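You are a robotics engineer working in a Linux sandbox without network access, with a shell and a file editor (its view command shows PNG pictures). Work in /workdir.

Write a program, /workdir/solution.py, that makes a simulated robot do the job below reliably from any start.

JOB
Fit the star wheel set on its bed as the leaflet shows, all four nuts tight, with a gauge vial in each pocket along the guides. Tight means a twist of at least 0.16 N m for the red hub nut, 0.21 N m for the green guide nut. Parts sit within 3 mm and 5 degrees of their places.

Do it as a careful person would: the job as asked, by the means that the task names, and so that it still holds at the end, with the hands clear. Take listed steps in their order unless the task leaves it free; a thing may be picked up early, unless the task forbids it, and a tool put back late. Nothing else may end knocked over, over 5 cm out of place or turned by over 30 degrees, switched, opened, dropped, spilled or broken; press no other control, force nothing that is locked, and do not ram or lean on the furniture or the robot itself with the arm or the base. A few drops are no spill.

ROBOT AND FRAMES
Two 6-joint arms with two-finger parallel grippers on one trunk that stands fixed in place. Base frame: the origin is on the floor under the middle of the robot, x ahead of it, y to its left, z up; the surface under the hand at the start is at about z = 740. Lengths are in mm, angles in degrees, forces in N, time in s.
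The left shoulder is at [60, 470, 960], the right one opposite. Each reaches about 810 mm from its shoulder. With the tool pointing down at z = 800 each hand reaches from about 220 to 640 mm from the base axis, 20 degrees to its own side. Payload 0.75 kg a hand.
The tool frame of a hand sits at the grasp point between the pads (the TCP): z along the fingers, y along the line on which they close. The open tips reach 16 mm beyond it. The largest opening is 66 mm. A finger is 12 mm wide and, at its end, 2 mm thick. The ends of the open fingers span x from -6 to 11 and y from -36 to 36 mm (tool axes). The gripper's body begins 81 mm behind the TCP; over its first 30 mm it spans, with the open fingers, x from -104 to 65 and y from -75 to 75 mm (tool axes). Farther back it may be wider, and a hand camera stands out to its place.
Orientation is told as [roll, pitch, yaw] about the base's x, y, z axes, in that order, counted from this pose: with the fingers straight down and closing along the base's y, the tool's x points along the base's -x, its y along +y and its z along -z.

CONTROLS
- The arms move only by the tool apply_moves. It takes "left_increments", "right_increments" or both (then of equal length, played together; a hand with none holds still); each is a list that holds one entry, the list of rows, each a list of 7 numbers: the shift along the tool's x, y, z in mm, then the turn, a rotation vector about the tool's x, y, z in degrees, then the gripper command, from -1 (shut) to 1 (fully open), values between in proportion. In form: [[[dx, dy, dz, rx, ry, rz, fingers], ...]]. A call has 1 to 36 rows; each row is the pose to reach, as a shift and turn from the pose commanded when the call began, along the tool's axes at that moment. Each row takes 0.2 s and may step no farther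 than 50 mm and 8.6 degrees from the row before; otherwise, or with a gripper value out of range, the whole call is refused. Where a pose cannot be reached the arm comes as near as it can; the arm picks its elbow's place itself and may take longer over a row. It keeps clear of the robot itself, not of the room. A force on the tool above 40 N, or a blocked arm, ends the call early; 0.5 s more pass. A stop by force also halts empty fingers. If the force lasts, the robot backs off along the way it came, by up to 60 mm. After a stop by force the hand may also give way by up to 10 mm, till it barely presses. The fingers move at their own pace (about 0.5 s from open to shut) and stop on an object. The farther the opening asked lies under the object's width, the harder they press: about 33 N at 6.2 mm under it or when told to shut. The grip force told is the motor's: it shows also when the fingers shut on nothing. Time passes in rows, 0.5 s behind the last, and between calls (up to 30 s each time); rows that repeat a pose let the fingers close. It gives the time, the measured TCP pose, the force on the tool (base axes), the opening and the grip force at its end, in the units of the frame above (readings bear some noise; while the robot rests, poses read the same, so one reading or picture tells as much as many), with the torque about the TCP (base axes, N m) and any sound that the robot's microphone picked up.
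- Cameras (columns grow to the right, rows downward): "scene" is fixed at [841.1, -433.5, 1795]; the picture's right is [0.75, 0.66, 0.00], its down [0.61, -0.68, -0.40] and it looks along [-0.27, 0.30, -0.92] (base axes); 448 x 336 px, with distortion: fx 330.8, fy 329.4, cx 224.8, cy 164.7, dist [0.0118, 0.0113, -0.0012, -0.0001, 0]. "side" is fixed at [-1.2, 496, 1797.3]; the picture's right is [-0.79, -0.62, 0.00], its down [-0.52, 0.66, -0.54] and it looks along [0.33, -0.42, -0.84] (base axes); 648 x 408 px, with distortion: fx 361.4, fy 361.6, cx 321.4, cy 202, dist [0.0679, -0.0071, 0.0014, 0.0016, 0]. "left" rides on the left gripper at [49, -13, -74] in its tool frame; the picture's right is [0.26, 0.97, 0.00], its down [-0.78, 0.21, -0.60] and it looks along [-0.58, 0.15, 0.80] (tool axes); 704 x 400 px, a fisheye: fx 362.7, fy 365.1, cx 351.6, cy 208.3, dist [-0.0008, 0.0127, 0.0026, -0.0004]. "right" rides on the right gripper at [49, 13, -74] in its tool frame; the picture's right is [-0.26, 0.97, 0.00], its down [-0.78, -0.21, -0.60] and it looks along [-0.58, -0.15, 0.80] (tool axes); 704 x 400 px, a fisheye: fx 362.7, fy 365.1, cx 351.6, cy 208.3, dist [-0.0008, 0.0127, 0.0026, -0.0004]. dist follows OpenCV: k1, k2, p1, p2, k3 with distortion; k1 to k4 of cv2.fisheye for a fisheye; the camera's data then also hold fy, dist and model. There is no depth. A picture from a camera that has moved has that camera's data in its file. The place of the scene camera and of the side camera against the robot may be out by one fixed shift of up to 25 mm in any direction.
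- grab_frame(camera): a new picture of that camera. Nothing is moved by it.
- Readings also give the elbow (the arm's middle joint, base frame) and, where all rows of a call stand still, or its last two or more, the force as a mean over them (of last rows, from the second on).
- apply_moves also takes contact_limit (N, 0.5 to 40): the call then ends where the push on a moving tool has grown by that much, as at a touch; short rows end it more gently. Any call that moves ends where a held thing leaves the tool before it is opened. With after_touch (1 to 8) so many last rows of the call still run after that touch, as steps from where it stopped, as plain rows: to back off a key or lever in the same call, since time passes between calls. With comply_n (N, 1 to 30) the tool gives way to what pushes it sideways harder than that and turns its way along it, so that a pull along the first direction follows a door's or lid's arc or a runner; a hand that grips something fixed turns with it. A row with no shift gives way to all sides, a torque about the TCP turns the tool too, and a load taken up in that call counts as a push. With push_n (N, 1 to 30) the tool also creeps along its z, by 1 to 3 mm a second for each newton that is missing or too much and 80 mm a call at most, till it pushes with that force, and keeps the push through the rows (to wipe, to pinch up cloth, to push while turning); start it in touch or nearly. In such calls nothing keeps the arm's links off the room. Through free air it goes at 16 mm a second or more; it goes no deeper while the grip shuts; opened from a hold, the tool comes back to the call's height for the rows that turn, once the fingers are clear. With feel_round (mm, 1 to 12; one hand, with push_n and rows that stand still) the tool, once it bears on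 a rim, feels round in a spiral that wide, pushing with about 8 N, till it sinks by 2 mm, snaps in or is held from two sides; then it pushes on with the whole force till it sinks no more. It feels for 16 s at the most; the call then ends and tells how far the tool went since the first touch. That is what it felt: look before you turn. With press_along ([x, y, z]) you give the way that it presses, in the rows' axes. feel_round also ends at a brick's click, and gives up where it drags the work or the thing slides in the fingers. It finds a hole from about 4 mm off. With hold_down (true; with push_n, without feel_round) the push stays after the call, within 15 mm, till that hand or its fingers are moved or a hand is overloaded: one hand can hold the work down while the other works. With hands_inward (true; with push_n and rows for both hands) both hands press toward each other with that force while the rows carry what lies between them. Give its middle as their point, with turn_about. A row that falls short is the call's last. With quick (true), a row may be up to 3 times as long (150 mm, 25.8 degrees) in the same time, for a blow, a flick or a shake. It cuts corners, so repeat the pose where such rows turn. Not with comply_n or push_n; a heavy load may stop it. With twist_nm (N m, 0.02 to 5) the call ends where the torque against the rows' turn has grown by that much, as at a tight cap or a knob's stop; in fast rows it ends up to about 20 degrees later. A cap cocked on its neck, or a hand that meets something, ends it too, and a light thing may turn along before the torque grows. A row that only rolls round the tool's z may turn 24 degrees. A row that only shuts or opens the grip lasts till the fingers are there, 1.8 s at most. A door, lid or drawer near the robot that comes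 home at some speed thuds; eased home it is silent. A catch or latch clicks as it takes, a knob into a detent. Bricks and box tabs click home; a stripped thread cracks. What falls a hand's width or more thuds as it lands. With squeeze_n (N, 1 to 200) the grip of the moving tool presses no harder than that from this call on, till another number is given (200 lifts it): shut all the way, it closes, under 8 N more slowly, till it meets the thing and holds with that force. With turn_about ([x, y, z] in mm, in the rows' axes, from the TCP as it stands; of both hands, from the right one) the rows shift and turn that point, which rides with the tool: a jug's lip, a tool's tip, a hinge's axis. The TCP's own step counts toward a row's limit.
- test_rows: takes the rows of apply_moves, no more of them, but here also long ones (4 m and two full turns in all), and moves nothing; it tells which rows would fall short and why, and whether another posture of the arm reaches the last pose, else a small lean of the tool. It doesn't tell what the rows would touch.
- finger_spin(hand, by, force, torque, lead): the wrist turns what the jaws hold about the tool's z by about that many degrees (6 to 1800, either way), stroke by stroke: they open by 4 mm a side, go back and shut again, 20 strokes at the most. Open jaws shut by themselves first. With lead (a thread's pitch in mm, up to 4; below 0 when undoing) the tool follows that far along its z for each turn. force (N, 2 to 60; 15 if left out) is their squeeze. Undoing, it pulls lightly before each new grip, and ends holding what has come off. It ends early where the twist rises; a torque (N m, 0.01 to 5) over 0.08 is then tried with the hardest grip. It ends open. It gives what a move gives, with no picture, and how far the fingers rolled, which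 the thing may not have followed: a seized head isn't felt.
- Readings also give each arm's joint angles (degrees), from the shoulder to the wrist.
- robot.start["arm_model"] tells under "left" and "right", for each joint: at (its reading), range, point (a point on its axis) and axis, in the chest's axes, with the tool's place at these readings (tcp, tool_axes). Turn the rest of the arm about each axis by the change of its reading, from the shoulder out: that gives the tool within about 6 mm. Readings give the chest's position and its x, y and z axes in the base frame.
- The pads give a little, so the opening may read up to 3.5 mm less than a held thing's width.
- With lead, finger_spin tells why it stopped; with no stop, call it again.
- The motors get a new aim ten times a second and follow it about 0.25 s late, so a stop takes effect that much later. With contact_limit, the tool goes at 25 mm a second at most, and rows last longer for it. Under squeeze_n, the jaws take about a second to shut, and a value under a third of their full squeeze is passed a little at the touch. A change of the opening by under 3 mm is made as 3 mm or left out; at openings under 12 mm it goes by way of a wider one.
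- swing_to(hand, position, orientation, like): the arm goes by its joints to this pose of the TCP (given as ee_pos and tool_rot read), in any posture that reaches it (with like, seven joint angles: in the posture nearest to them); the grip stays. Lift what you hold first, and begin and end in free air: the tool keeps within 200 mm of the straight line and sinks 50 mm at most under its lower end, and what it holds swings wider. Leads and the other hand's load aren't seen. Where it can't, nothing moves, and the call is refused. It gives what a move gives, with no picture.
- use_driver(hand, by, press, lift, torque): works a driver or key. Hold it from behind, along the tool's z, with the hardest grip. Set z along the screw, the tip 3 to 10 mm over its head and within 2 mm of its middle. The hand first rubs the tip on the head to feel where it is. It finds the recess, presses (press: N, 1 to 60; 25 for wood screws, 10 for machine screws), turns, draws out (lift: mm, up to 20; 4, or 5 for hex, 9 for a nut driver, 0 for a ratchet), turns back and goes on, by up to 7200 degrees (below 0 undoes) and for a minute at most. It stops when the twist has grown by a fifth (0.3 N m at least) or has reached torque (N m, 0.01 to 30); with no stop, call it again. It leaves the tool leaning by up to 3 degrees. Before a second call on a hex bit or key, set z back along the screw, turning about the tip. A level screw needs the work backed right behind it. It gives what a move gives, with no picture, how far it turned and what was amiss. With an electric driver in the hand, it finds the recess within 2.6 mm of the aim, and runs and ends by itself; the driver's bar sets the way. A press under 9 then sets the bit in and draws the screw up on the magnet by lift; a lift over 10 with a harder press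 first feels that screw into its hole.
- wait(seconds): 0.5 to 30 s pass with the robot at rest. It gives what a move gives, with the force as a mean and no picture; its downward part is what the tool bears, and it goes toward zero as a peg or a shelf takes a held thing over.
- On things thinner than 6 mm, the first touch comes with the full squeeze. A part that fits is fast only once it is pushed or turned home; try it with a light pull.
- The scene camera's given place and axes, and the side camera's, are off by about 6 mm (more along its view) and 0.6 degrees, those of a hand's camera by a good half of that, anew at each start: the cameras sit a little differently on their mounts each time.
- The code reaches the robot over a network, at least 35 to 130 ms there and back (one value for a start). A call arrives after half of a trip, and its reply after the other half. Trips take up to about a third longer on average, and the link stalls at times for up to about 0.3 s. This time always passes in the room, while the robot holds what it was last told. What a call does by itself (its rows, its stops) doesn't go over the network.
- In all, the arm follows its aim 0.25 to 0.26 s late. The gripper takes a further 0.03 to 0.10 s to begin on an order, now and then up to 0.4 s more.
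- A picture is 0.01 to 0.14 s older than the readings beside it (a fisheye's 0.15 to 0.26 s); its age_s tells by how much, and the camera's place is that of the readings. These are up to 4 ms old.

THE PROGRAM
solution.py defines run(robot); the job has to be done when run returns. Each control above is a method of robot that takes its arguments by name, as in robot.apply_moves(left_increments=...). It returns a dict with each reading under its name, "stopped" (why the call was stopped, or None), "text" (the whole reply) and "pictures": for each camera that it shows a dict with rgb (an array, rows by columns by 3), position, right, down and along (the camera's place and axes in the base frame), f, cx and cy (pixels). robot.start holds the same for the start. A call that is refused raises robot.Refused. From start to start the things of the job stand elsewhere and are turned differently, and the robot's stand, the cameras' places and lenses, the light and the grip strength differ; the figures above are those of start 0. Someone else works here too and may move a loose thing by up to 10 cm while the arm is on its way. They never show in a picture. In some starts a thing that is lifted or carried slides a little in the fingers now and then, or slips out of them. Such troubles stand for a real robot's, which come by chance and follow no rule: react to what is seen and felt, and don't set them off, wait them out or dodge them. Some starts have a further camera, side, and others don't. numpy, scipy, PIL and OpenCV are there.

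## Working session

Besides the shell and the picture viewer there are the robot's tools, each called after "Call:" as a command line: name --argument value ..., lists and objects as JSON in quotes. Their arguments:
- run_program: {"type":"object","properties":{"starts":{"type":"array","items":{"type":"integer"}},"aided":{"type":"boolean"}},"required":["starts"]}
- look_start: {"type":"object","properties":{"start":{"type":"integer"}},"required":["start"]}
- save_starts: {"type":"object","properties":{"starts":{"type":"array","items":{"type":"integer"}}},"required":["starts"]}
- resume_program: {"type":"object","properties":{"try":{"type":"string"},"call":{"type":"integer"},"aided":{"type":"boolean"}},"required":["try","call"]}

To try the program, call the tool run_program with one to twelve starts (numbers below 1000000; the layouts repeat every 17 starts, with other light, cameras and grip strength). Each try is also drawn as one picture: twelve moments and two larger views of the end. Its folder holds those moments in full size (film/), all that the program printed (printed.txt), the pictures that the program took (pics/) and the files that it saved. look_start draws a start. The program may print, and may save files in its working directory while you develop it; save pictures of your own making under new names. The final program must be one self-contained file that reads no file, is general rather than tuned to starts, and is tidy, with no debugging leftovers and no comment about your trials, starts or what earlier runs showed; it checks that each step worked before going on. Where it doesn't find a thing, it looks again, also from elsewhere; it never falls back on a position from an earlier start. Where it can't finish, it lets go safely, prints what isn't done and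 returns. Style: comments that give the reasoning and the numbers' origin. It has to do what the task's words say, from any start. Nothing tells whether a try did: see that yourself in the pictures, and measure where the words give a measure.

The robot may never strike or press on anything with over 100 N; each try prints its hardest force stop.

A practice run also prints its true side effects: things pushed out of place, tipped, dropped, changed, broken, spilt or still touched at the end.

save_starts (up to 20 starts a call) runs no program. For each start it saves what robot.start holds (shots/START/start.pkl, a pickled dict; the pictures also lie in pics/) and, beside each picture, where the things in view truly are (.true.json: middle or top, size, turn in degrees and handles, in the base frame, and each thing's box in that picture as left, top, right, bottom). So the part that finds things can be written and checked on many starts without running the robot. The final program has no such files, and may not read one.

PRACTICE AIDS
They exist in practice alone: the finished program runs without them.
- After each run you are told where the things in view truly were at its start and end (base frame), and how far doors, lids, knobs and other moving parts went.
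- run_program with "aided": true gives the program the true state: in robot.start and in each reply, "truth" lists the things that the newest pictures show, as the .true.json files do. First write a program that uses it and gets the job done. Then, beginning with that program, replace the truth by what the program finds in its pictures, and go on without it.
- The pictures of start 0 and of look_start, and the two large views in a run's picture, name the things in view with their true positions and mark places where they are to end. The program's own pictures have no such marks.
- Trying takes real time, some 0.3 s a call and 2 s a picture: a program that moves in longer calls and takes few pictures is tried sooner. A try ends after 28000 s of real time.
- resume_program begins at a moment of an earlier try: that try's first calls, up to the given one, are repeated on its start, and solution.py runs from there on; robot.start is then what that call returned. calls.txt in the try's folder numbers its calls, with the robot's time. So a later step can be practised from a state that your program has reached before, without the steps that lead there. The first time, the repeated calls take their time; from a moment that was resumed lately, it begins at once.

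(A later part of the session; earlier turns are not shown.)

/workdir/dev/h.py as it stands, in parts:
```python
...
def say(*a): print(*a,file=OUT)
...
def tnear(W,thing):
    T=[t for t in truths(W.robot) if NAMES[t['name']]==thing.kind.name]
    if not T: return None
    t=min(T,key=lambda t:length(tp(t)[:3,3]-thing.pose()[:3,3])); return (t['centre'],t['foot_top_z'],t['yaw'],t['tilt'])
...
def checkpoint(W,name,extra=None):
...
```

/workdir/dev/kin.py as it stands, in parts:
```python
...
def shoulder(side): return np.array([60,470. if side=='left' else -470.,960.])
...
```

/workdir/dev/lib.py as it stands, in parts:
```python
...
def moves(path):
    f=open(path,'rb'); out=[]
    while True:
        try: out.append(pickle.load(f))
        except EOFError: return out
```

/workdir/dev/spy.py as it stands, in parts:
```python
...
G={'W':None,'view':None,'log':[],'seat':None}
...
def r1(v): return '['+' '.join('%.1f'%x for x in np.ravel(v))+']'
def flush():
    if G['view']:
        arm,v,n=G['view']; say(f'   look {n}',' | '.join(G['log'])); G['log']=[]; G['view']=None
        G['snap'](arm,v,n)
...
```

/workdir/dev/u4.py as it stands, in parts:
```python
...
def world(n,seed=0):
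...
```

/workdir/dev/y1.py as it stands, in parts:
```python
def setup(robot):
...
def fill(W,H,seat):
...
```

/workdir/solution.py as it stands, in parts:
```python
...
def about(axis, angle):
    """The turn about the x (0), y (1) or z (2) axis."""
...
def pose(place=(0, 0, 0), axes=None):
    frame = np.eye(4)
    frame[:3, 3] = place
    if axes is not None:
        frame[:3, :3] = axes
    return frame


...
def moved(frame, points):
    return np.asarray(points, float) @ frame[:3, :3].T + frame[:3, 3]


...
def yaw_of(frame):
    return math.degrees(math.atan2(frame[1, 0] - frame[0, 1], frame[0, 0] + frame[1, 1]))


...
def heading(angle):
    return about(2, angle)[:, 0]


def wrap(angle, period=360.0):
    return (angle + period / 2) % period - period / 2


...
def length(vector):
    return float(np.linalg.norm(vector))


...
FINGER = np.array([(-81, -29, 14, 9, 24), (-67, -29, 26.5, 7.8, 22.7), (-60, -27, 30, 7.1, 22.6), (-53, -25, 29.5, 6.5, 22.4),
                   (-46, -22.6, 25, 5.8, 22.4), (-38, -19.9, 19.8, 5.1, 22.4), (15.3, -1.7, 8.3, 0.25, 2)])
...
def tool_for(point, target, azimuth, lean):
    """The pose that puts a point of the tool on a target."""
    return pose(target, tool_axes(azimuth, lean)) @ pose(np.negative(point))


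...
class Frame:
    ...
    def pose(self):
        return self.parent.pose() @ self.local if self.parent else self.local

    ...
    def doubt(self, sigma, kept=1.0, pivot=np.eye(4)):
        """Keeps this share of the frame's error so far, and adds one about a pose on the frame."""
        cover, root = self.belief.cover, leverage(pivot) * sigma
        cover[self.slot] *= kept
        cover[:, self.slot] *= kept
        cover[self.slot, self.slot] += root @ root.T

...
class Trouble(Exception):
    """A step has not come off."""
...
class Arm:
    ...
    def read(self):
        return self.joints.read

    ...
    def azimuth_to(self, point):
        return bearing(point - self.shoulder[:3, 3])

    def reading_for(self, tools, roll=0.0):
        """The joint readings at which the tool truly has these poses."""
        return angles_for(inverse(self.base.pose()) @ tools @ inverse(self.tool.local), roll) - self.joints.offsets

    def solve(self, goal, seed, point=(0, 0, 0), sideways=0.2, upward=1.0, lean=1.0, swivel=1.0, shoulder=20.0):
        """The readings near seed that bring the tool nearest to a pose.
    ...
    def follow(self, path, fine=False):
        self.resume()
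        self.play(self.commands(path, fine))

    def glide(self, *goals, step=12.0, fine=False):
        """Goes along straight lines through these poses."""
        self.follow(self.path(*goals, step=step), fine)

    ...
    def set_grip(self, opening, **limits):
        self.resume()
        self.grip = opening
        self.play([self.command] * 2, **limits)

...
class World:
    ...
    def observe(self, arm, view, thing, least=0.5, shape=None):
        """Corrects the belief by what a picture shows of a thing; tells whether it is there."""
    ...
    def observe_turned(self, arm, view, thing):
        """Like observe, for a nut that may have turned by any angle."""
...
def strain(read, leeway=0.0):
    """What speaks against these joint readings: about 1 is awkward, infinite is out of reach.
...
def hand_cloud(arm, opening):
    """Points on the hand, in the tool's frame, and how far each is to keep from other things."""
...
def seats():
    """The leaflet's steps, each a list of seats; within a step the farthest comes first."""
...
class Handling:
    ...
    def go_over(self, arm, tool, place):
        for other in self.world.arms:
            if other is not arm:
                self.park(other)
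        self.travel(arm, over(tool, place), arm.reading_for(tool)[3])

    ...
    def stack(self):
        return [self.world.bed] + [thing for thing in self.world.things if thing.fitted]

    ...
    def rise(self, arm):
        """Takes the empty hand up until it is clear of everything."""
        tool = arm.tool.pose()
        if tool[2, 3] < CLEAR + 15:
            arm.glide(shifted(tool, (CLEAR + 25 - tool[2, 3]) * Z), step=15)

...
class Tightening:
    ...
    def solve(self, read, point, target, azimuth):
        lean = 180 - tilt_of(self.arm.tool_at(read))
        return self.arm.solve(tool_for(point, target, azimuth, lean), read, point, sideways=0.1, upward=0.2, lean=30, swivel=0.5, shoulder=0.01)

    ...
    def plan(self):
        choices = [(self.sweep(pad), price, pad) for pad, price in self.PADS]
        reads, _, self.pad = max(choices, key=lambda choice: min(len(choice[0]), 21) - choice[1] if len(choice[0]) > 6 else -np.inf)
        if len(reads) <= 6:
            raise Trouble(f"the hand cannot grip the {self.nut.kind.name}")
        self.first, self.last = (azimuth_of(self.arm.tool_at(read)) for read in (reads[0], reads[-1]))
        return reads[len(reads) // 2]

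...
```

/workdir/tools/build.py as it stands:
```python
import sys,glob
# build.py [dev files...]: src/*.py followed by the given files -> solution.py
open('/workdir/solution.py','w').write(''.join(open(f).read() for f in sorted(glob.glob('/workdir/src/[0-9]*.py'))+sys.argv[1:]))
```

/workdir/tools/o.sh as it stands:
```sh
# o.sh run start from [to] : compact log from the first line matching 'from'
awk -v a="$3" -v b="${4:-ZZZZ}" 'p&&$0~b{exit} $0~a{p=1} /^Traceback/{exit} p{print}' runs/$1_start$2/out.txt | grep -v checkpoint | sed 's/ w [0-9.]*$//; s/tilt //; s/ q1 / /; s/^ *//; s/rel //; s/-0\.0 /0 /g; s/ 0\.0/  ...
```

```bash
cd /workdir && cp -r src old/src_031 && cat > src/94_tightening.py <<'EOF'


class Tightening:
    """Runs a nut down and tightens it, by drawing the right finger back along its side.

    No wrist gets over the bed to spin a nut, and at the middle post the fingertips barely reach
    the nut's axis.  But the waist is soft: a finger aimed beyond the nut presses on it steadily.
    """

    GAP = 5.0  # between the nut and each finger as they pass it
    HEIGHT = 19.0  # of the fingertip on the nut, whose lobes stand from 10 to 23 mm

    def __init__(self, handling, nut):
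        self.handling, self.world, self.nut = handling, handling.world, nut
        self.radius = nut.kind.radius
        self.opening = 2 * (self.radius + self.GAP)
        self.tip = np.array([FINGER[-1, 1], -self.opening / 2, FINGER[-1, 0]])  # the finger's foremost corner
        self.back, self.free = -self.radius - 4, -self.opening / 2
        self.arm = min(self.world.arms, key=lambda arm: length(arm.shoulder[:3, 3] - nut.pose()[:3, 3]))
        self.azimuth = self.arm.azimuth_to(nut.pose()[:3, 3])
        self.far, self.lean = self.stance()

    def tool(self, out, aside, up=0.0, lean=None):
        """The pose with the fingertip so far beyond the nut's axis, and so far to its left."""
        spot = self.nut.pose()[:3, 3] + about(2, self.azimuth) @ (out, aside, self.HEIGHT + up)
        return tool_for(self.tip, spot, self.azimuth, lean or self.lean)

    def stance(self):
        """How far out the strokes begin, and the hand's lean: the longer a stroke, the better."""
        arm, clutter, cloud = self.arm, self.world.clutter(self.nut), hand_cloud(self.arm, self.opening)

        def price(far, lean):
            reads = arm.reading_for(np.array([self.tool(far, self.free, 0, lean), self.tool(self.back, self.free, 45, lean)]))
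            return strain(reads) @ (1, 0.3) - 0.6 * far if reads[:, 4].min() > 10 else np.inf

        def crowding(far, lean):
            return clutter.crowding(cloud, [self.tool(out, aside, -7, lean) for out, aside in
                                            ((far, self.free), (far, -self.radius), (self.back, self.free), (self.back, 10), (self.back, 30))])

        best, least = None, np.inf
        for cost, choice in sorted((price(far, lean), (far, lean)) for far in range(-4, 15) for lean in range(30, 66, 2)):
            if cost < least and cost + crowding(*choice) < least:
                best, least = choice, cost + crowding(*choice)
        if not best:
            raise Trouble(f"no hand gets at the {self.nut.kind.name}")
        return best

    def look(self):
        view = self.arm.look()
        for thing in self.handling.stack():
            if thing is not self.nut:
                self.world.observe(self.arm, view, thing)
        return self.world.observe_turned(self.arm, view, self.nut)

    def approach(self):
        self.handling.go_over(self.arm, self.tool(self.back, self.free), self.nut.pose())
        self.arm.set_grip(self.opening)
        for up in (22, 0):
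            self.arm.glide(self.tool(self.back, self.free, up), step=6)
            self.look()

    def rub(self, strokes, press=11.0):
        """Light strokes: the finger is aimed press mm into the nut, and follows it round."""
        round_it = [(-self.radius * heading(angle)[0], press - self.radius * heading(angle)[1]) for angle in (50, 25)]
        corners = [(self.far, self.free), *[(self.far, press - self.radius)] * 2, *round_it, (self.back, press - 3), (self.back, self.free)]
        self.arm.glide(*[self.tool(*corner) for corner in corners] * strokes, step=7)

    def bear(self, *corners):
        """Moves the aim along these corners, wherever the nut lets the finger be."""
        path = [self.arm.read]
        for corner in corners:
            path.append(self.arm.solve(self.tool(*corner), path[-1]))
        self.arm.follow(path[1:])
EOF
cat > dev/y4.py <<'EOF'

def tr(W,p):
    t=tnear(W,p); return (t[1][0],t[2]) if t else (0,0)
def where(T):
    arm=T.arm; R=about(2,-T.azimuth)
    return r1(R@(moved(arm.tool.pose(),T.tip)-T.nut.pose()[:3,3]))+' f'+r1(R@arm.force)+' lag %.2f w %.1f'%((arm.command-arm.read)[0],arm.opening)
def look(T,n=1):
    T.nut.doubt((0,0,.25*n,0,0,0)); ok=T.look(); G['log']=[]; G['view']=None; b=tr(T.world,T.nut)
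    return f'{ok} z {T.nut.local[2,3]:.1f} yawerr {wrap(yaw_of(T.nut.pose())-b[1]-30,60):.0f}'
def rundown(T,plan):
    W=T.world; still=0; total=0
    for k in range(60):
        n,pre=plan[min(k,len(plan)-1)]; a=tr(W,T.nut); T.rub(n,pre); s=look(T,n); b=tr(W,T.nut); d=(a[1]-b[1]+10)%360-10; total+=d
        say(f'  b n{W.robot.n} t{W.robot.t:.0f} c{n} p{pre} turned {d:.0f} ({total:.0f}) {b} {s}',where(T))
        still=still+1 if abs(d)<3 and k>=len(plan) else 0
        if still>=1: break
def hard(T,P,end):
    W=T.world; arm=T.arm; out=min(T.far,3); a=tr(W,T.nut); R=about(2,-T.azimuth)
    arm.glide(T.tool(out,T.free),step=6); arm.glide(T.tool(out,T.free),fine=True); say(f' HARD {P} phase {wrap(a[1]+30-T.azimuth,60):.0f}',a,where(T))
    aside=T.free
    try:
        for k in range(4):
            f=-(R@arm.force)[1]
            if f>P-1: break
            to=aside+(20 if k==0 else (P-f)/0.9); T.bear(*[(out,s) for s in np.linspace(aside,to,2+int((to-aside)/6))[1:]]); aside=to; say(f'    aside {aside:.0f}',where(T),tr(W,T.nut)[1])
        for o in np.arange(out-3,end-1,-3): T.bear((o+1.5,aside),(o,aside)); say(f'    out {o:.0f}',where(T),tr(W,T.nut)[1])
        now=(R@(moved(arm.tool.pose(),T.tip)-T.nut.pose()[:3,3]))[1]
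        T.bear(*[(o,s) for s in np.linspace(aside,now,5)[1:]])
        arm.glide(T.tool(T.back-1,now),T.tool(T.back,T.free),step=6)
    except Trouble as e:
        say('    trouble',str(e)[:120],where(T)); now=(R@(moved(arm.tool.pose(),T.tip)-T.nut.pose()[:3,3]))[1]
        arm.glide(T.tool(T.back-1,now),T.tool(T.back,T.free),step=6)
    say('   after',tr(W,T.nut),look(T,0))
def nutjob(W,H,k):
    nut=fill(W,H,seats()[k]); checkpoint(W,f'on{k}')
    T=Tightening(H,nut); T.approach(); flush(); say('RUB',nut.kind.name,T.far,T.lean,T.arm.reading_for(T.tool(T.far,T.free)),tr(W,nut))
    rundown(T,[(1,7),(1,11),(1,15),(2,7),(2,11),(2,15),(3,11)]); checkpoint(W,f'down{k}')
    for P in ((14,19,24,28) if k!=11 else (8,12,16,20)): hard(T,P,-T.radius*.78)
    hard(T,24 if k!=11 else 16,-T.radius-3)
    H.rise(T.arm)
@guarded
def run(robot):
    W,H=setup(robot)
    for k in (8,11):
        try: nutjob(W,H,k)
        except Trouble as e: flush(); say('TROUBLE',e); return
EOF
python tools/build.py dev/h.py dev/x0.py dev/spy.py dev/y1.py dev/y4.py && python -c "import ast;ast.parse(open('solution.py').read())" && sed -n 1,60p dev/lib.py | cut -c1-220
```

```text
import glob,pickle,sys,time,json,os
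for f in sorted(glob.glob('/workdir/src/[0-9]*.py')): exec(compile(open(f).read(),f,'exec'))
np.set_printoptions(precision=2,suppress=True,linewidth=200)
def draw(view,things,sc=2,col=(0,255,255),im=None,most=3000,blockers=None):
    "things: list of (shape, pose in camera)"
    if im is None:
        im=cv2.resize(view.rgb[...,::-1],None,fx=sc,fy=sc,interpolation=cv2.INTER_CUBIC).copy()
        m=cv2.resize(view.blind.astype(np.uint8),None,fx=sc,fy=sc,interpolation=cv2.INTER_NEAREST)>0; im[m,2]=np.maximum(im[m,2],70)
    for k,(s,f) in enumerate(things):
        p,_=sighted(view,s,f,[t for j,t in enumerate(things) if j!=k] if blockers is None else blockers,most)
        if len(p):
            for u,v in view.pixels(moved(f,p)): cv2.circle(im,(int(((u+.5)*sc-.5)*16),int(((v+.5)*sc-.5)*16)),10,col,-1,cv2.LINE_AA,4)
    return im
def sheet(ims,cols,name='view/a.png',flip=True,labels=None):
    ims=[(i[::-1,::-1] if flip else i).copy() for i in ims]
    for k,i in enumerate(ims): cv2.putText(i,str(labels[k] if labels else k),(5,20),0,0.6,(0,255,0),2)
    h=max(i.shape[0] for i in ims); w=max(i.shape[1] for i in ims)
    ims=[cv2.copyMakeBorder(i,0,h-i.shape[0],0,w-i.shape[1],0) for i in ims]
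    while len(ims)%cols: ims.append(ims[0]*0)
    cv2.imwrite(name,np.vstack([np.hstack(ims[i:i+cols]) for i in range(0,len(ims),cols)]))
NAMES={'star wheel':'wheel','curved guide':'guide','gauge vial':'vial','red hub nut':'red nut','green guide nut':'green nut','post spacer':'spacer','shaft collar':'collar'}
def tp(t):
    W=upright(*t['centre'][:2],t['foot_top_z'][0],t['yaw'])
    return W@upright(0,0,0,90)@pose((-42.2,0,0)) if t['name']=='curved guide' else W@upright(0,0,0,30) if 'nut' in t['name'] else W
class Fake:
    def __init__(s,n): s.start=pickle.load(open(f'/workdir/shots/{n}/start.pkl','rb'))
def feed(arm,e):
    q7=np.insert(np.round(e['q'],1)*arm.signs,2,0); s=arm.side
    arm.take({s+'_width':e['w'],s+'_wrist_force':[0,0,0],s+'_torque':[0,0,0],s+'_joint angles':q7,s+'_ee_pos':e['p'],s+'_tool_rot':Rotation.from_matrix(e['R']@TOOL_DOWN).as_euler('xyz',degrees=True)})
    v=View(e['pic']); v.blind=finger_mask(v,inverse(arm.camera.local),arm.opening); return v
def fits(path):
    f=open(path,'rb'); out=[]
    while True:
        try: e=pickle.load(f)
        except EOFError: return out
        if e[0]=='view':
            n=e[1]; v=View(dict(rgb=cv2.imdecode(e[2],1),f=e[4][0],fy=e[4][1],cx=e[5][0],cy=e[5][1],dist=e[6],model='fisheye',position=(0,0,0),right=X,down=Y,along=Z)); v.blind=np.unpackbits(e[3]).reshape(400,704)>0
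        else: out.append(dict(n=n,view=v,kind=e[1],held=e[2],pose=e[3],share=e[4],others=e[5]))
def unwrap(v,p,c=0*Z,W=14,z0=-4,z1=16,S=14):
    eye=inverse(p)[:3,3]; lat=unit(np.cross(Z,eye-c)); u,z=np.meshgrid(np.arange(-W,W,1/S),np.arange(z1,z0,-1/S))
    return cv2.remap(v.rgb[...,::-1].copy(),v.pixels(moved(p,c+u[...,None]*lat+z[...,None]*Z)).astype(np.float32),None,cv2.INTER_CUBIC)
def moves(path):
    f=open(path,'rb'); out=[]
    while True:
        try: out.append(pickle.load(f))
        except EOFError: return out
```

Call:
run_program --starts '[4,2,7]' --aided true

```text
start 4: the program ran to its end; ended at 97 s after 73 calls; force stops 0; side effects: none; picture: runs/032_start4/film.png
truly, at the start (base frame, mm): shaft collar middle [458.0, 223.0, 746.0], turned 94.0 degrees; star wheel middle [701.0, -238.0, 751.0], turned -97.0 degrees; curved guide middle [519.0, 360.0, 745.0], turned -9.0 degrees; star wheel middle [584.0, -287.0, 751.0], turned -133.0 degrees; curved guide middle [713.0, 311.0, 745.0], turned -93.0 degrees; post spacer middle [447.0, -41.0, 746.0], turned 74.0 degrees; post spacer middle [392.0, -329.0, 746.0], turned 3.0 degrees; post spacer middle [455.0, -324.0, 746.0], turned 127.0 degrees; gauge vial middle [611.0, 198.0, 771.0], turned 125.0 degrees; gauge vial middle [392.0, -190.0, 771.0], turned -29.0 degrees; gauge vial middle [506.0, -145.0, 771.0], turned -77.0 degrees; gauge vial middle [478.0, -90.0, 771.0], turned 117.0 degrees; red hub nut middle [358.0, 28.0, 753.0], turned -173.0 degrees; green guide nut middle [542.0, 227.0, 753.0], turned 21.0 degrees; green guide nut middle [334.0, 94.0, 753.0], turned 26.0 degrees; green guide nut middle [333.0, 293.0, 753.0], turned -80.0 degrees
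truly, at the end (base frame, mm): shaft collar middle [458.0, 223.0, 746.0], turned 94.0 degrees; star wheel middle [701.0, -238.0, 751.0], turned -97.0 degrees; curved guide middle [519.0, 360.0, 745.0], turned -9.0 degrees; star wheel middle [584.0, -287.0, 751.0], turned -133.0 degrees; curved guide middle [713.0, 311.0, 745.0], turned -93.0 degrees; post spacer middle [447.0, -41.0, 746.0], turned 74.0 degrees; post spacer middle [392.0, -329.0, 746.0], turned 3.0 degrees; post spacer middle [455.0, -324.0, 746.0], turned 127.0 degrees; gauge vial middle [611.0, 198.0, 771.0], turned 125.0 degrees; gauge vial middle [392.0, -190.0, 771.0], turned -29.0 degrees; gauge vial middle [506.0, -145.0, 771.0], turned -77.0 degrees; gauge vial middle [478.0, -90.0, 771.0], turned 117.0 degrees; red hub nut middle [358.0, 28.0, 753.0], turned -173.0 degrees; green guide nut middle [702.0, 30.0, 816.0], turned 25.0 degrees; green guide nut middle [334.0, 94.0, 753.0], turned 26.0 degrees; green guide nut middle [333.0, 293.0, 753.0], turned -80.0 degrees

start 2: the program ran to its end; ended at 1036 s after 468 calls; force stops 0; side effects: none; picture: runs/032_start2/film.png
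truly, at the start (base frame, mm): shaft collar middle [372.0, -394.0, 746.0], turned 147.0 degrees; star wheel middle [702.0, -208.0, 751.0], turned -75.0 degrees; curved guide middle [572.0, 274.0, 745.0], turned -92.0 degrees; star wheel middle [672.0, -354.0, 751.0], turned -141.0 degrees; curved guide middle [725.0, 305.0, 745.0], turned -89.0 degrees; post spacer middle [560.0, -148.0, 746.0], turned -178.0 degrees; post spacer middle [474.0, -159.0, 746.0], turned 88.0 degrees; post spacer middle [514.0, -270.0, 746.0], turned 13.0 degrees; gauge vial middle [520.0, -207.0, 771.0], turned -124.0 degrees; gauge vial middle [353.0, 273.0, 771.0], turned 54.0 degrees; gauge vial middle [387.0, -216.0, 771.0], turned -93.0 degrees; gauge vial middle [516.0, -435.0, 771.0], turned 109.0 degrees; red hub nut middle [382.0, 88.0, 753.0], turned -94.0 degrees; green guide nut middle [405.0, 445.0, 753.0], turned -54.0 degrees; green guide nut middle [468.0, 64.0, 753.0], turned -7.0 degrees; green guide nut middle [349.0, 193.0, 753.0], turned -72.0 degrees
truly, at the end (base frame, mm): shaft collar middle [372.0, -394.0, 746.0], turned 147.0 degrees; star wheel middle [702.0, -208.0, 751.0], turned -75.0 degrees; curved guide middle [572.0, 274.0, 745.0], turned -92.0 degrees; star wheel middle [672.0, -354.0, 751.0], turned -141.0 degrees; curved guide middle [725.0, 305.0, 745.0], turned -89.0 degrees; post spacer middle [560.0, -148.0, 746.0], turned -178.0 degrees; post spacer middle [474.0, -159.0, 746.0], turned 88.0 degrees; post spacer middle [514.0, -270.0, 746.0], turned 13.0 degrees; gauge vial middle [520.0, -207.0, 771.0], turned -124.0 degrees; gauge vial middle [353.0, 273.0, 771.0], turned 54.0 degrees; gauge vial middle [387.0, -216.0, 771.0], turned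 -93.0 degrees; gauge vial middle [516.0, -435.0, 771.0], turned 109.0 degrees; red hub nut middle [614.0, 30.0, 822.0], turned 25.0 degrees; green guide nut middle [405.0, 445.0, 753.0], turned -54.0 degrees; green guide nut middle [702.0, 30.0, 809.0], turned 42.0 degrees; green guide nut middle [349.0, 193.0, 753.0], turned -72.0 degrees

start 7: the program ran to its end; ended at 100 s after 75 calls; force stops 0; side effects: none; picture: runs/032_start7/film.png
truly, at the start (base frame, mm): shaft collar middle [338.0, 1.0, 746.0], turned 160.0 degrees; star wheel middle [715.0, -194.0, 751.0], turned -81.0 degrees; curved guide middle [526.0, 341.0, 745.0], turned 99.0 degrees; star wheel middle [649.0, -383.0, 751.0], turned -4.0 degrees; curved guide middle [723.0, 291.0, 745.0], turned -97.0 degrees; post spacer middle [498.0, -422.0, 746.0], turned 154.0 degrees; post spacer middle [615.0, -116.0, 746.0], turned 81.0 degrees; post spacer middle [478.0, -348.0, 746.0], turned 173.0 degrees; gauge vial middle [451.0, 43.0, 771.0], turned 79.0 degrees; gauge vial middle [426.0, -14.0, 771.0], turned 176.0 degrees; gauge vial middle [457.0, 119.0, 771.0], turned -49.0 degrees; gauge vial middle [553.0, -265.0, 771.0], turned -168.0 degrees; red hub nut middle [521.0, -172.0, 753.0], turned -59.0 degrees; green guide nut middle [382.0, 103.0, 753.0], turned 92.0 degrees; green guide nut middle [291.0, 157.0, 753.0], turned 118.0 degrees; green guide nut middle [392.0, 247.0, 753.0], turned 95.0 degrees
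truly, at the end (base frame, mm): shaft collar middle [338.0, 1.0, 746.0], turned 160.0 degrees; star wheel middle [715.0, -194.0, 751.0], turned -81.0 degrees; curved guide middle [526.0, 341.0, 745.0], turned 99.0 degrees; star wheel middle [649.0, -383.0, 751.0], turned -4.0 degrees; curved guide middle [723.0, 291.0, 745.0], turned -97.0 degrees; post spacer middle [498.0, -422.0, 746.0], turned 154.0 degrees; post spacer middle [615.0, -116.0, 746.0], turned 81.0 degrees; post spacer middle [478.0, -348.0, 746.0], turned 173.0 degrees; gauge vial middle [451.0, 43.0, 771.0], turned 79.0 degrees; gauge vial middle [426.0, -14.0, 771.0], turned 176.0 degrees; gauge vial middle [457.0, 119.0, 771.0], turned -49.0 degrees; gauge vial middle [553.0, -265.0, 771.0], turned -168.0 degrees; red hub nut middle [521.0, -172.0, 753.0], turned -59.0 degrees; green guide nut middle [702.0, 30.0, 816.0], turned 140.0 degrees; green guide nut middle [291.0, 157.0, 753.0], turned 118.0 degrees; green guide nut middle [392.0, 247.0, 753.0], turned 95.0 degrees
```

```bash
cd /workdir; for s in 4 2; do echo == $s; sh tools/o.sh 032 $s ^RUB | grep -v "^look\|^n[0-9]\|^>" | cut -c1-150 | head -90; done
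```

```text
== 4
== 2
RUB green nut 2 56 [-33.82  69.17  34.1   -2.04  19.06  -4.53] (803.0, 20.0)
b n73 t91 c1 p7 turned 17 (17) (803.0, 3.0) True z 51.8 yawerr 5 [-18.7 -20.7 18.8] f[10.8 0.9 -3.3] lag -0.03
b n76 t98 c1 p11 turned 26 (43) (803.0, -23.0) True z 51.8 yawerr -2 [-19.1 -19.7 18.9] f[10.6 -0.6 -4.0] lag -0.09
b n79 t104 c1 p15 turned 66 (109) (803.0, -89.0) True z 51.5 yawerr 2 [-18.8 -22.2 19.2] f[11.2 -0.1 -2.3] lag 01
b n83 t116 c2 p7 turned 33 (142) (803.0, -122.0) True z 51.3 yawerr -4 [-19.0 -19.6 19.3] f[7.1 0.5 -2.0] lag -0.14
b n87 t127 c2 p11 turned 67 (209) (803.0, 171.0) True z 51.0 yawerr 2 [-18.8 -22.2 20.2] f[5.8 0.7 -2.7] lag 03
b n91 t140 c2 p15 turned 134 (343) (802.0, 37.0) True z 50.7 yawerr 0 [-18.9 -21.9 19.6] f[4.4 -0.1 -2.3] lag 03
b n95 t156 c3 p11 turned 112 (455) (802.0, -75.0) True z 50.2 yawerr -4 [-18.7 -20.2 20.0] f[10.6 -0.8 -2.6] lag -0.16
b n99 t172 c3 p11 turned 133 (588) (801.0, 152.0) True z 49.7 yawerr 2 [-18.5 -19.7 20.0] f[10.2 0.8 -2.4] lag -0.06
b n103 t188 c3 p11 turned 108 (696) (801.0, 44.0) True z 49.4 yawerr -5 [-18.8 -20.9 19.6] f[11.5 -0.6 -3.9] lag 02
b n107 t204 c3 p11 turned 134 (830) (801.0, -90.0) True z 48.9 yawerr 4 [-18.7 -20.2 19.4] f[8.1 0.8 -2.6] lag 01
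b n111 t220 c3 p11 turned 95 (925) (800.0, 175.0) True z 48.5 yawerr -1 [-18.5 -20.4 19.7] f[7.3 0.5 -2.0] lag -0.09
b n115 t236 c3 p11 turned 82 (1007) (800.0, 93.0) True z 48.4 yawerr -7 [-18.7 -20.5 18.7] f[7.5 0.2 -2.6] lag -0.09
b n119 t253 c3 p11 turned 97 (1104) (800.0, -4.0) True z 47.8 yawerr -3 [-18.2 -19.9 19.9] f[10.4 0.4 -2.5] lag -0.15
b n123 t269 c3 p11 turned 79 (1183) (799.0, -83.0) True z 47.5 yawerr -10 [-18.8 -20.1 20.2] f[10.4 0.4 -3.4] lag -0.05
b n127 t285 c3 p11 turned 100 (1283) (799.0, 177.0) True z 47.1 yawerr -3 [-18.8 -20.7 20.4] f[7.9 0.3 -3.2] lag -0.05
b n131 t301 c3 p11 turned 84 (1367) (799.0, 93.0) True z 46.9 yawerr 1 [-18.3 -21.1 20.3] f[6.0 -0.3 -1.9] lag -0.05
b n135 t317 c3 p11 turned 96 (1463) (798.0, -3.0) True z 46.5 yawerr -3 [-18.5 -19.7 19.9] f[8.4 0.1 -3.4] lag -0.08
b n139 t334 c3 p11 turned 82 (1545) (798.0, -85.0) True z 46.2 yawerr -8 [-18.7 -20.5 19.9] f[8.9 0.1 -3.6] lag -0.02
b n143 t350 c3 p11 turned 96 (1641) (798.0, 179.0) True z 45.9 yawerr -5 [-18.4 -19.8 20.2] f[11.7 0.1 -2.8] lag 02
b n147 t366 c3 p11 turned 58 (1699) (798.0, 121.0) True z 45.7 yawerr -7 [-18.2 -20.3 20.0] f[8.2 0.2 -3.0] lag -0.06
b n151 t382 c3 p11 turned 65 (1764) (797.0, 56.0) True z 45.4 yawerr -2 [-18.7 -20.4 21.1] f[4.9 -0.4 -2.4] lag 00
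b n155 t398 c3 p11 turned 79 (1843) (797.0, -23.0) True z 45.3 yawerr -3 [-19.1 -20.9 20.0] f[10.9 -0.2 -2.4] lag 00
b n159 t414 c3 p11 turned 98 (1941) (797.0, -121.0) True z 44.8 yawerr -4 [-18.4 -22.3 20.7] f[6.0 0 -2.8] lag 05
b n163 t431 c3 p11 turned 64 (2005) (797.0, 175.0) True z 44.7 yawerr -1 [-18.4 -20.2 19.2] f[9.8 0.3 -3.0] lag -0.06
b n167 t447 c3 p11 turned 57 (2062) (796.0, 118.0) True z 44.4 yawerr -4 [-18.4 -20.3 20.8] f[5.9 0.9 -2.1] lag -0.08
b n171 t463 c3 p11 turned 52 (2114) (796.0, 66.0) True z 44.3 yawerr 2 [-18.7 -20.9 20.3] f[10.3 0.7 -2.7] lag -0.05
b n175 t479 c3 p11 turned 22 (2136) (796.0, 44.0) True z 44.3 yawerr -12 [-18.5 -20.1 20.1] f[10.4 0.9 -2.0] lag -0.17
b n179 t496 c3 p11 turned 2 (2138) (796.0, 42.0) True z 44.2 yawerr -6 [-18.7 -20.3 19.7] f[10.7 0.4 -2.8] lag -0.01
HARD 14 phase -14 (796.0, 42.0) [4.1 -19.7 28.4] f[-1.6 0.2 4.0] lag 0.23
aside 0 [3.5 -14.9 30.7] f[-17.6 -5.3 2.0] lag 1.36 w 38.4 42.0
aside 10 [5.4 11.6 36.3] f[-15.3 -2.0 3.7] lag 04 w 37.7 42.0
aside 23 [5.0 23.3 39.2] f[-16.2 -2.4 3.9] lag 0.14 w 37.7 42.0
aside 36 [4.7 37.1 39.1] f[-17.1 -3.2 5.5] lag 0.13 w 37.7 42.0
out -1 [0.1 36.4 25.5] f[11.2 2.4 -2.6] lag 0.14 w 37.7 42.0
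out -4 [-3.9 35.8 19.5] f[12.1 2.7 -3.7] lag 0.15 w 37.7 42.0
out -7 [-6.5 36.1 20.1] f[11.6 3.0 -3.5] lag 0.16 w 37.7 42.0
out -10 [-9.5 36.2 19.4] f[11.4 2.8 -3.3] lag 0.12 w 37.7 42.0
after (796.0, 42.0) True z 44.2 yawerr -4
HARD 19 phase -14 (796.0, 42.0) [3.9 -21.2 29.4] f[-15.4 -1.4 3.8] lag 0.16
aside 0 [2.9 -14.9 28.8] f[-16.4 -5.3 1.5] lag 1.24 w 38.4 42.0
aside 16 [4.4 -9.9 34.9] f[-15.1 -2.2 3.6] lag 2.02 w 37.7 42.0
aside 34 [5.0 34.2 36.8] f[-2.2 -0.8 3.6] lag 0.19 w 37.7 42.0
aside 54 [5.1 54.7 38.0] f[-1.9 -0.9 3.4] lag 0.15 w 37.7 42.0
out -1 [4.4 54.8 47.3] f[-4.3 -1.2 0.1] lag 0.23 w 37.7 42.0
out -4 [-4.4 53.9 18.8] f[11.4 3.7 -4.4] lag 0.18 w 37.7 42.0
out -7 [-6.7 53.8 19.6] f[9.8 2.6 -2.4] lag 0.17 w 37.7 42.0
out -10 [-9.0 54.9 20.1] f[10.9 3.1 -3.0] lag 0.17 w 37.7 42.0
after (796.0, 42.0) True z 44.2 yawerr -4
HARD 24 phase -14 (796.0, 42.0) [2.6 -20.2 25.0] f[-12.3 -0.2 3.7] lag 0.27
aside 0 [4.2 -14.7 31.2] f[-0.9 -3.8 1.1] lag 1.30 w 38.4 42.0
aside 23 [6.9 22.5 46.2] f[-17.8 -3.6 3.8] lag 0.31 w 37.7 42.0
aside 45 [4.6 46.4 37.4] f[-13.6 -3.7 3.7] lag 0.21 w 37.7 42.0
aside 68 [5.0 69.1 36.5] f[-2.3 0.5 3.1] lag 0.17 w 37.7 42.0
out -1 [2.3 68.6 39.0] f[-14.4 -5.0 3.8] lag 0.22 w 37.7 42.0
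out -4 [-1.6 68.7 30.7] f[8.9 2.6 -1.8] lag 0.23 w 37.7 42.0
out -7 [-7.7 67.9 19.9] f[6.9 2.5 -3.0] lag 0.16 w 37.7 42.0
out -10 [-10.0 67.0 19.1] f[11.4 2.7 -2.8] lag 0.21 w 37.7 42.0
after (796.0, 42.0) True z 44.2 yawerr -2
HARD 28 phase -14 (796.0, 42.0) [4.9 -19.1 31.0] f[-15.7 -1.0 3.8] lag 0.31
aside 0 [2.4 -14.9 26.9] f[-15.9 -5.2 0.7] lag 1.27 w 38.4 42.0
aside 26 [5.8 25.9 41.8] f[-16.9 -3.2 4.8] lag 0.17 w 37.7 42.0
aside 53 [5.0 53.3 38.5] f[-3.1 -1.1 3.2] lag 0.20 w 37.7 42.0
aside 83 [5.4 83.9 36.9] f[-1.0 -0.5 3.6] lag 0.14 w 37.7 42.0
out -1 [2.2 84.1 38.2] f[-12.9 -5.4 5.0] lag 0.19 w 37.7 42.0
out -4 [0 84.8 43.1] f[-15.4 -5.6 5.3] lag 09 w 37.7 42.0
out -7 [-5.6 84.0 27.1] f[9.2 3.7 -2.7] lag 0.20 w 37.7 42.0
out -10 [-10.0 82.9 19.6] f[10.3 2.9 -4.0] lag 0.25 w 37.7 42.0
after (796.0, 42.0) True z 44.2 yawerr -3
HARD 24 phase -14 (796.0, 42.0) [3.1 -19.4 26.7] f[-15.3 -0.4 3.7] lag 0.26
aside 0 [3.8 -14.6 29.1] f[-8.6 -6.0 3.8] lag 1.25 w 38.6 42.0
aside 20 [4.7 20.4 36.4] f[-15.0 -1.9 4.1] lag 0.17 w 37.7 42.0
aside 45 [4.5 45.5 35.2] f[-1.0 -1.0 3.5] lag 0.14 w 37.7 42.0
aside 70 [3.7 71.0 31.5] f[-0.2 -0.9 2.6] lag 0.21 w 37.7 42.0
out -1 [3.4 70.5 41.8] f[-2.7 -1.1 4.4] lag 0.25 w 37.7 42.0
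out -4 [-2.4 70.4 32.2] f[3.5 0.8 -1.1] lag 0.20 w 37.7 42.0
out -7 [-6.9 70.2 18.8] f[11.6 3.0 -4.0] lag 0.21 w 37.7 42.0
out -10 [-10.3 70.4 19.2] f[10.2 2.8 -3.9] lag 0.24 w 37.7 42.0
out -13 [-13.0 69.9 19.2] f[9.5 3.3 -3.4] lag 0.23 w 37.7 42.0
out -16 [-16.5 69.5 19.6] f[10.0 4.1 -3.6] lag 0.22 w 37.7 42.0
after (796.0, 42.0) True z 44.2 yawerr -4
TAKE n253 t604 red nut cost 0.9 p0.2 l (382,88) L32 a-44 h0 t0 c0.7 q[37, 103, -56, 30] -> l (614,30) L32 a-1 h0 t0 c0.0 q[63, 34, -3, 50]
TROUBLE the red nut is not where it was
TAKE n264 t617 red nut cost 1.1 p0.2 l (291,103) L32 a-100 h0 t0 c0.8 q[41, 93, -36, 62] -> l (614,30) L32 a-1 h0 t0 c0.0 q[63, 33, -3, 50]
hold err [-0.4 0 -0.4] [0 -0.4 -0.1] w 36.6 truth ([290.0, 102.0, 857.0], [844.0, 870.0], -97.0, 1)
THREAD n280 t635 the red nut entry 8.0 l (614,30) L32 a-1 h0 t0 c0.0 q[62, 35, -3, 49]
DONE the red nut ([614.0, 30.0, 829.0], [816.0, 842.0], 21.0, 0)
RUB red nut 14 44 [-37.85  54.69  53.98  -2.36  25.47  -4.16] (816.0, 21.0)
b n311 t674 c1 p7 turned 41 (41) (816.0, -20.0) True z 64.7 yawerr -0 [-25.3 -27.0 18.6] f[7.3 0.8 -1.9] lag -0.01
b n314 t681 c1 p11 turned 70 (111) (816.0, -90.0) True z 64.5 yawerr -0 [-25.7 -27.1 18.9] f[5.2 0.3 -2.2] lag -0.19
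```

```bash
cd /workdir && for s in 4 7; do tail -3 runs/032_start$s/out.txt | cut -c1-200; done; sh tools/o.sh 032 2 "^RUB red" | grep -v "^look\|^n[0-9]\|^>" | cut -c1-130 | awk 'NR<8||NR>14' | head -70; python - <<'EOF'
import sys; sys.path.insert(0,'dev')
from lib import *
for m in moves('runs/032_start2/moves.pkl'):
    if 178<=m[0]<=196: print(m[0],m[3],m[4]-m[3],m[6])
EOF
```

```text
  DONE the middle green nut ([702.0, 30.0, 816.0], [803.0, 829.0], 25.0, 0)
checkpoint on8 73
TROUBLE no hand gets at the green nut
  DONE the middle green nut ([702.0, 30.0, 816.0], [803.0, 829.0], 140.0, 0)
checkpoint on8 75
TROUBLE no hand gets at the green nut
RUB red nut 14 44 [-37.85  54.69  53.98  -2.36  25.47  -4.16] (816.0, 21.0)
b n311 t674 c1 p7 turned 41 (41) (816.0, -20.0) True z 64.7 yawerr -0 [-25.3 -27.0 18.6] f[7.3 0.8 -1.9] lag -0.01
b n314 t681 c1 p11 turned 70 (111) (816.0, -90.0) True z 64.5 yawerr -0 [-25.7 -27.1 18.9] f[5.2 0.3 -2.2] lag -0.19
b n317 t689 c1 p15 turned 67 (178) (815.0, -157.0) True z 64.3 yawerr 0 [-25.4 -27.2 18.8] f[5.8 0.3 -1.5] lag -0.02
b n321 t702 c2 p7 turned 95 (273) (815.0, 108.0) True z 63.9 yawerr 0 [-25.5 -27.4 18.4] f[8.2 0.5 -2.7] lag -0.14
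b n325 t715 c2 p11 turned 140 (413) (815.0, -32.0) True z 63.4 yawerr 1 [-25.7 -27.1 19.3] f[2.8 0.5 -2.6] lag -0.19
b n329 t728 c2 p15 turned 128 (541) (814.0, -160.0) True z 63.0 yawerr -0 [-25.3 -26.7 19.3] f[3.5 0.6 -2.6] lag -0.13
b n369 t882 c3 p11 turned 184 (1979) (809.0, -158.0) True z 58.0 yawerr -0 [-24.9 -26.9 20.4] f[4.9 0.4 -2.7] lag -0.19
b n374 t901 c3 p11 turned 158 (2137) (809.0, 44.0) True z 57.5 yawerr 0 [-25.1 -27.1 19.9] f[4.8 0.1 -2.5] lag -0.01
b n379 t920 c3 p11 turned 13 (2150) (809.0, 31.0) True z 57.3 yawerr 0 [-25.2 -27.1 19.1] f[7.6 0 -1.8] lag -0.15
b n384 t939 c3 p11 turned 2 (2152) (809.0, 29.0) True z 57.3 yawerr -0 [-24.8 -26.7 19.9] f[7.1 0.9 -2.4] lag -0.03
HARD 8 phase -23 (809.0, 29.0) [3.0 -26.8 18.1] f[-6.3 -0.1 1.0] lag 01
aside -6 [2.7 -19.4 18.9] f[-4.7 -4.7 1.3] lag 1.16 w 54.2 29.0
aside -3 [3.5 -18.7 18.6] f[-3.2 -6.5 2.8] lag 1.36 w 54.7 29.0
aside -1 [3.2 -18.8 19.1] f[2.6 -7.3 -4.5] lag 1.57 w 54.9 29.0
out 0 [1.8 -18.7 19.5] f[13.2 -7.4 -4.2] lag 1.60 w 54.9 29.0
out -3 [-1.9 -19.1 19.9] f[12.3 -5.5 -2.1] lag 1.61 w 54.6 29.0
out -6 [-5.3 -18.8 20.2] f[13.3 -6.4 -3.1] lag 1.63 w 54.7 29.0
out -9 [-7.9 -18.7 20.5] f[11.5 -5.8 -2.4] lag 1.59 w 54.6 29.0
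out -12 [-12.6 -13.3 20.1] f[7.0 -3.7 -1.1] lag 1.13 w 54.2 29.0
out -15 [-15.5 -9.5 18.5] f[7.2 -1.5 -3.0] lag 0.86 w 54.1 29.0
after (809.0, 29.0) True z 57.3 yawerr -0
HARD 12 phase -23 (809.0, 29.0) [3.6 -26.5 18.7] f[-9.4 0.2 1.8] lag 0.22
aside -6 [2.1 -19.4 17.6] f[-3.5 -4.0 -0.6] lag 1.12 w 54.2 29.0
aside 2 [1.9 -19.1 17.8] f[-5.7 -6.5 -1.3] lag 1.84 w 54.7 29.0
aside 8 [2.1 -18.9 17.8] f[-11.3 -8.3 0.3] lag 2.33 w 54.9 29.0
aside 13 [2.0 -19.0 18.6] f[-1.1 -9.9 -7.7] lag 2.62 w 55.3 29.0
out 0 [1.5 -18.3 18.8] f[15.9 -10.6 -4.4] lag 2.62 w 55.8 29.0
out -3 [-1.8 -18.5 19.7] f[14.1 -11.3 -4.1] lag 2.68 w 55.6 29.0
out -6 [-4.9 -18.6 20.4] f[13.7 -9.3 -3.1] lag 2.69 w 55.3 29.0
out -9 [-8.5 -17.4 20.2] f[2.8 -8.1 0.1] lag 2.60 w 55.1 29.0
out -12 [-12.5 -12.5 20.2] f[5.0 -6.8 -0.9] lag 2.19 w 54.9 29.0
out -15 [-15.1 -9.1 20.4] f[6.0 -6.1 -0.5] lag 1.95 w 54.7 29.0
after (809.0, 29.0) True z 57.3 yawerr -0
HARD 16 phase -23 (809.0, 29.0) [2.8 -26.5 19.2] f[-6.8 -0.8 1.2] lag 0.10
aside -6 [2.5 -19.5 17.3] f[-1.3 -4.9 0.5] lag 1.23 w 54.2 29.0
aside 6 [2.0 -18.9 17.3] f[-5.9 -8.5 -0.5] lag 2.17 w 54.7 29.0
aside 14 [2.0 -18.7 17.5] f[-3.1 -10.7 -1.5] lag 2.77 w 55.3 29.0
aside 20 [2.0 -18.5 17.4] f[-8.9 -12.1 -1.5] lag 3.24 w 55.6 29.0
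out 0 [0.6 -18.0 18.3] f[16.6 -12.7 -4.5] lag 3.16 w 55.9 29.0
out -3 [-2.1 -18.5 19.0] f[14.9 -11.4 -4.6] lag 3.19 w 55.6 29.0
out -6 [-4.7 -17.9 19.6] f[16.1 -12.9 -3.7] lag 3.20 w 56.1 28.0
out -9 [-8.9 -17.2 19.6] f[0.8 -8.6 -1.6] lag 3.19 w 55.3 29.0
out -12 [-13.5 -10.5 16.4] f[3.7 -8.5 -1.9] lag 2.68 w 55.3 28.0
out -15 [-16.5 -6.8 15.6] f[4.4 -7.3 -1.2] lag 2.38 w 55.1 28.0
after (809.0, 29.0) True z 57.3 yawerr -0
HARD 20 phase -23 (809.0, 29.0) [2.2 -26.6 16.5] f[-8.7 -0.4 0.5] lag -0.10
aside -6 [1.7 -19.2 17.1] f[-8.9 -4.7 1.6] lag 1.10 w 54.2 29.0
aside 11 [1.7 -19.0 17.2] f[-9.2 -9.3 -0.8] lag 2.53 w 55.1 28.0
aside 22 [1.9 -18.4 17.4] f[-8.6 -13.1 0.5] lag 3.39 w 55.8 28.0
aside 30 [2.1 -18.2 17.3] f[-10.3 -15.2 1.1] lag 3.97 w 55.9 29.0
out 0 [1.7 -17.8 17.8] f[16.9 -16.2 -5.0] lag 3.97 w 56.4 28.0
out -3 [-1.2 -17.7 18.0] f[15.7 -12.6 -4.5] lag 3.99 w 55.9 25.0
out -6 [-4.5 -17.5 19.2] f[15.3 -14.1 -3.8] lag 3.98 w 55.9 25.0
out -9 [-7.8 -17.6 19.8] f[13.1 -12.6 -3.5] lag 3.97 w 55.9 25.0
out -12 [-13.8 -9.5 14.9] f[0 -12.0 -0.4] lag 3.29 w 55.8 25.0
out -15 [-17.8 -4.1 13.2] f[0.5 -10.2 -2.0] lag 2.82 w 55.4 25.0
after (809.0, 25.0) True z 57.3 yawerr 0
HARD 16 phase -27 (809.0, 25.0) [3.3 -26.5 18.7] f[-8.5 -1.2 1.0] lag 0.25
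aside -6 [1.6 -18.9 17.6] f[-6.3 -4.1 -0.4] lag 1.14 w 54.2 25.0
aside 7 [2.1 -18.5 17.9] f[-8.4 -8.5 -0.3] lag 2.18 w 54.7 25.0
aside 15 [2.4 -18.1 17.9] f[-9.1 -10.1 0.5] lag 2.78 w 55.3 25.0
aside 22 [2.3 -17.8 17.9] f[-7.9 -13.3 -0.1] lag 3.26 w 55.8 25.0
out 0 [1.3 -17.7 18.7] f[13.5 -12.9 -6.9] lag 3.29 w 55.9 25.0
out -3 [-1.6 -17.4 19.1] f[15.8 -14.0 -4.7] lag 3.34 w 56.3 25.0
out -6 [-4.7 -17.5 20.0] f[15.0 -12.1 -3.8] lag 3.37 w 55.8 25.0
out -9 [-7.9 -17.5 20.5] f[15.0 -12.8 -3.3] lag 3.36 w 55.9 25.0
out -12 [-12.2 -12.4 20.5] f[0.8 -9.4 -0.1] lag 2.99 w 55.4 25.0
out -15 [-16.6 -6.4 20.4] f[2.1 -7.6 0] lag 2.46 w 55.3 25.0
out -18 [-17.9 -4.4 20.1] f[2.6 -8.1 -0.6] lag 2.28 w 55.1 25.0
181 [-33.85  68.84  34.7   -1.81  17.78  -4.92] [ 0.21  0.22 -0.69 -0.46 -0.07  0.7 ] [-12.6   7.1   2.7]
182 [-33.83  68.99  34.6   -1.9   17.79  -4.69] [ 0.23  0.63  0.09 -0.61 -0.08  0.89] [-1.2  1.1  4. ]
183 [-33.09  68.72  34.61  -6.01  18.2    0.19] [ 1.36  0.53 -1.01 -0.91 -0.16  1.  ] [-17.5   5.6   2. ]
184 [-30.83  68.71  33.95  -9.23  18.25   3.77] [ 0.04  0.71 -0.73  0.09  0.08  0.02] [-13.8   7.    3.7]
185 [-29.65  68.64  33.5  -12.33  18.97   7.48] [ 0.14  1.15 -1.05  0.27 -0.07 -0.28] [-14.7   7.2   3.9]
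186 [-28.44  68.69  33.66 -14.52  18.5   10.2 ] [ 0.13  1.21 -0.04 -0.39 -0.83  0.35] [-15.9   7.    5.5]
187 [-28.38  68.85  35.21 -15.53  18.18  11.38] [ 0.14 -2.96  0.1   0.01 -0.55 -0.18] [10.6 -4.3 -2.6]
188 [-28.37  68.05  37.82 -16.72  16.81  12.38] [ 0.15 -3.4   0.04  0.32 -0.43 -0.22] [11.5 -4.6 -3.7]
189 [-28.34  66.91  40.13 -17.61  15.45  13.69] [ 0.16 -3.38  0.06  0.27 -0.22 -0.55] [11.3 -4.1 -3.5]
190 [-28.28  65.99  42.1  -18.83  14.58  14.88] [ 0.12 -3.51  0.26  0.5  -0.41 -0.68] [11.  -4.1 -3.3]
191 [-28.35  65.85  42.45 -18.52  14.64  14.17] [-0.13 -3.37 -0.08  0.36  0.13 -0.25] [ 9.6 -3.7 -3.6]
192 [-33.84  62.28  49.32  -2.42  10.1   -4.11] [-0.12 -3.21 -0.89  0.55 -0.34 -0.62] [-0.4  1.1 -1.9]
195 [-33.96  69.    35.53  -1.6   17.35  -4.91] [-0.   -0.08 -1.25  0.02  0.24 -0.13] [-10.5   6.4   2.4]
196 [-33.9   68.81  34.73  -2.42  17.89  -4.01] [ 0.16  0.6  -1.02  0.52  0.04 -0.65] [-13.5   7.5   3.8]
```

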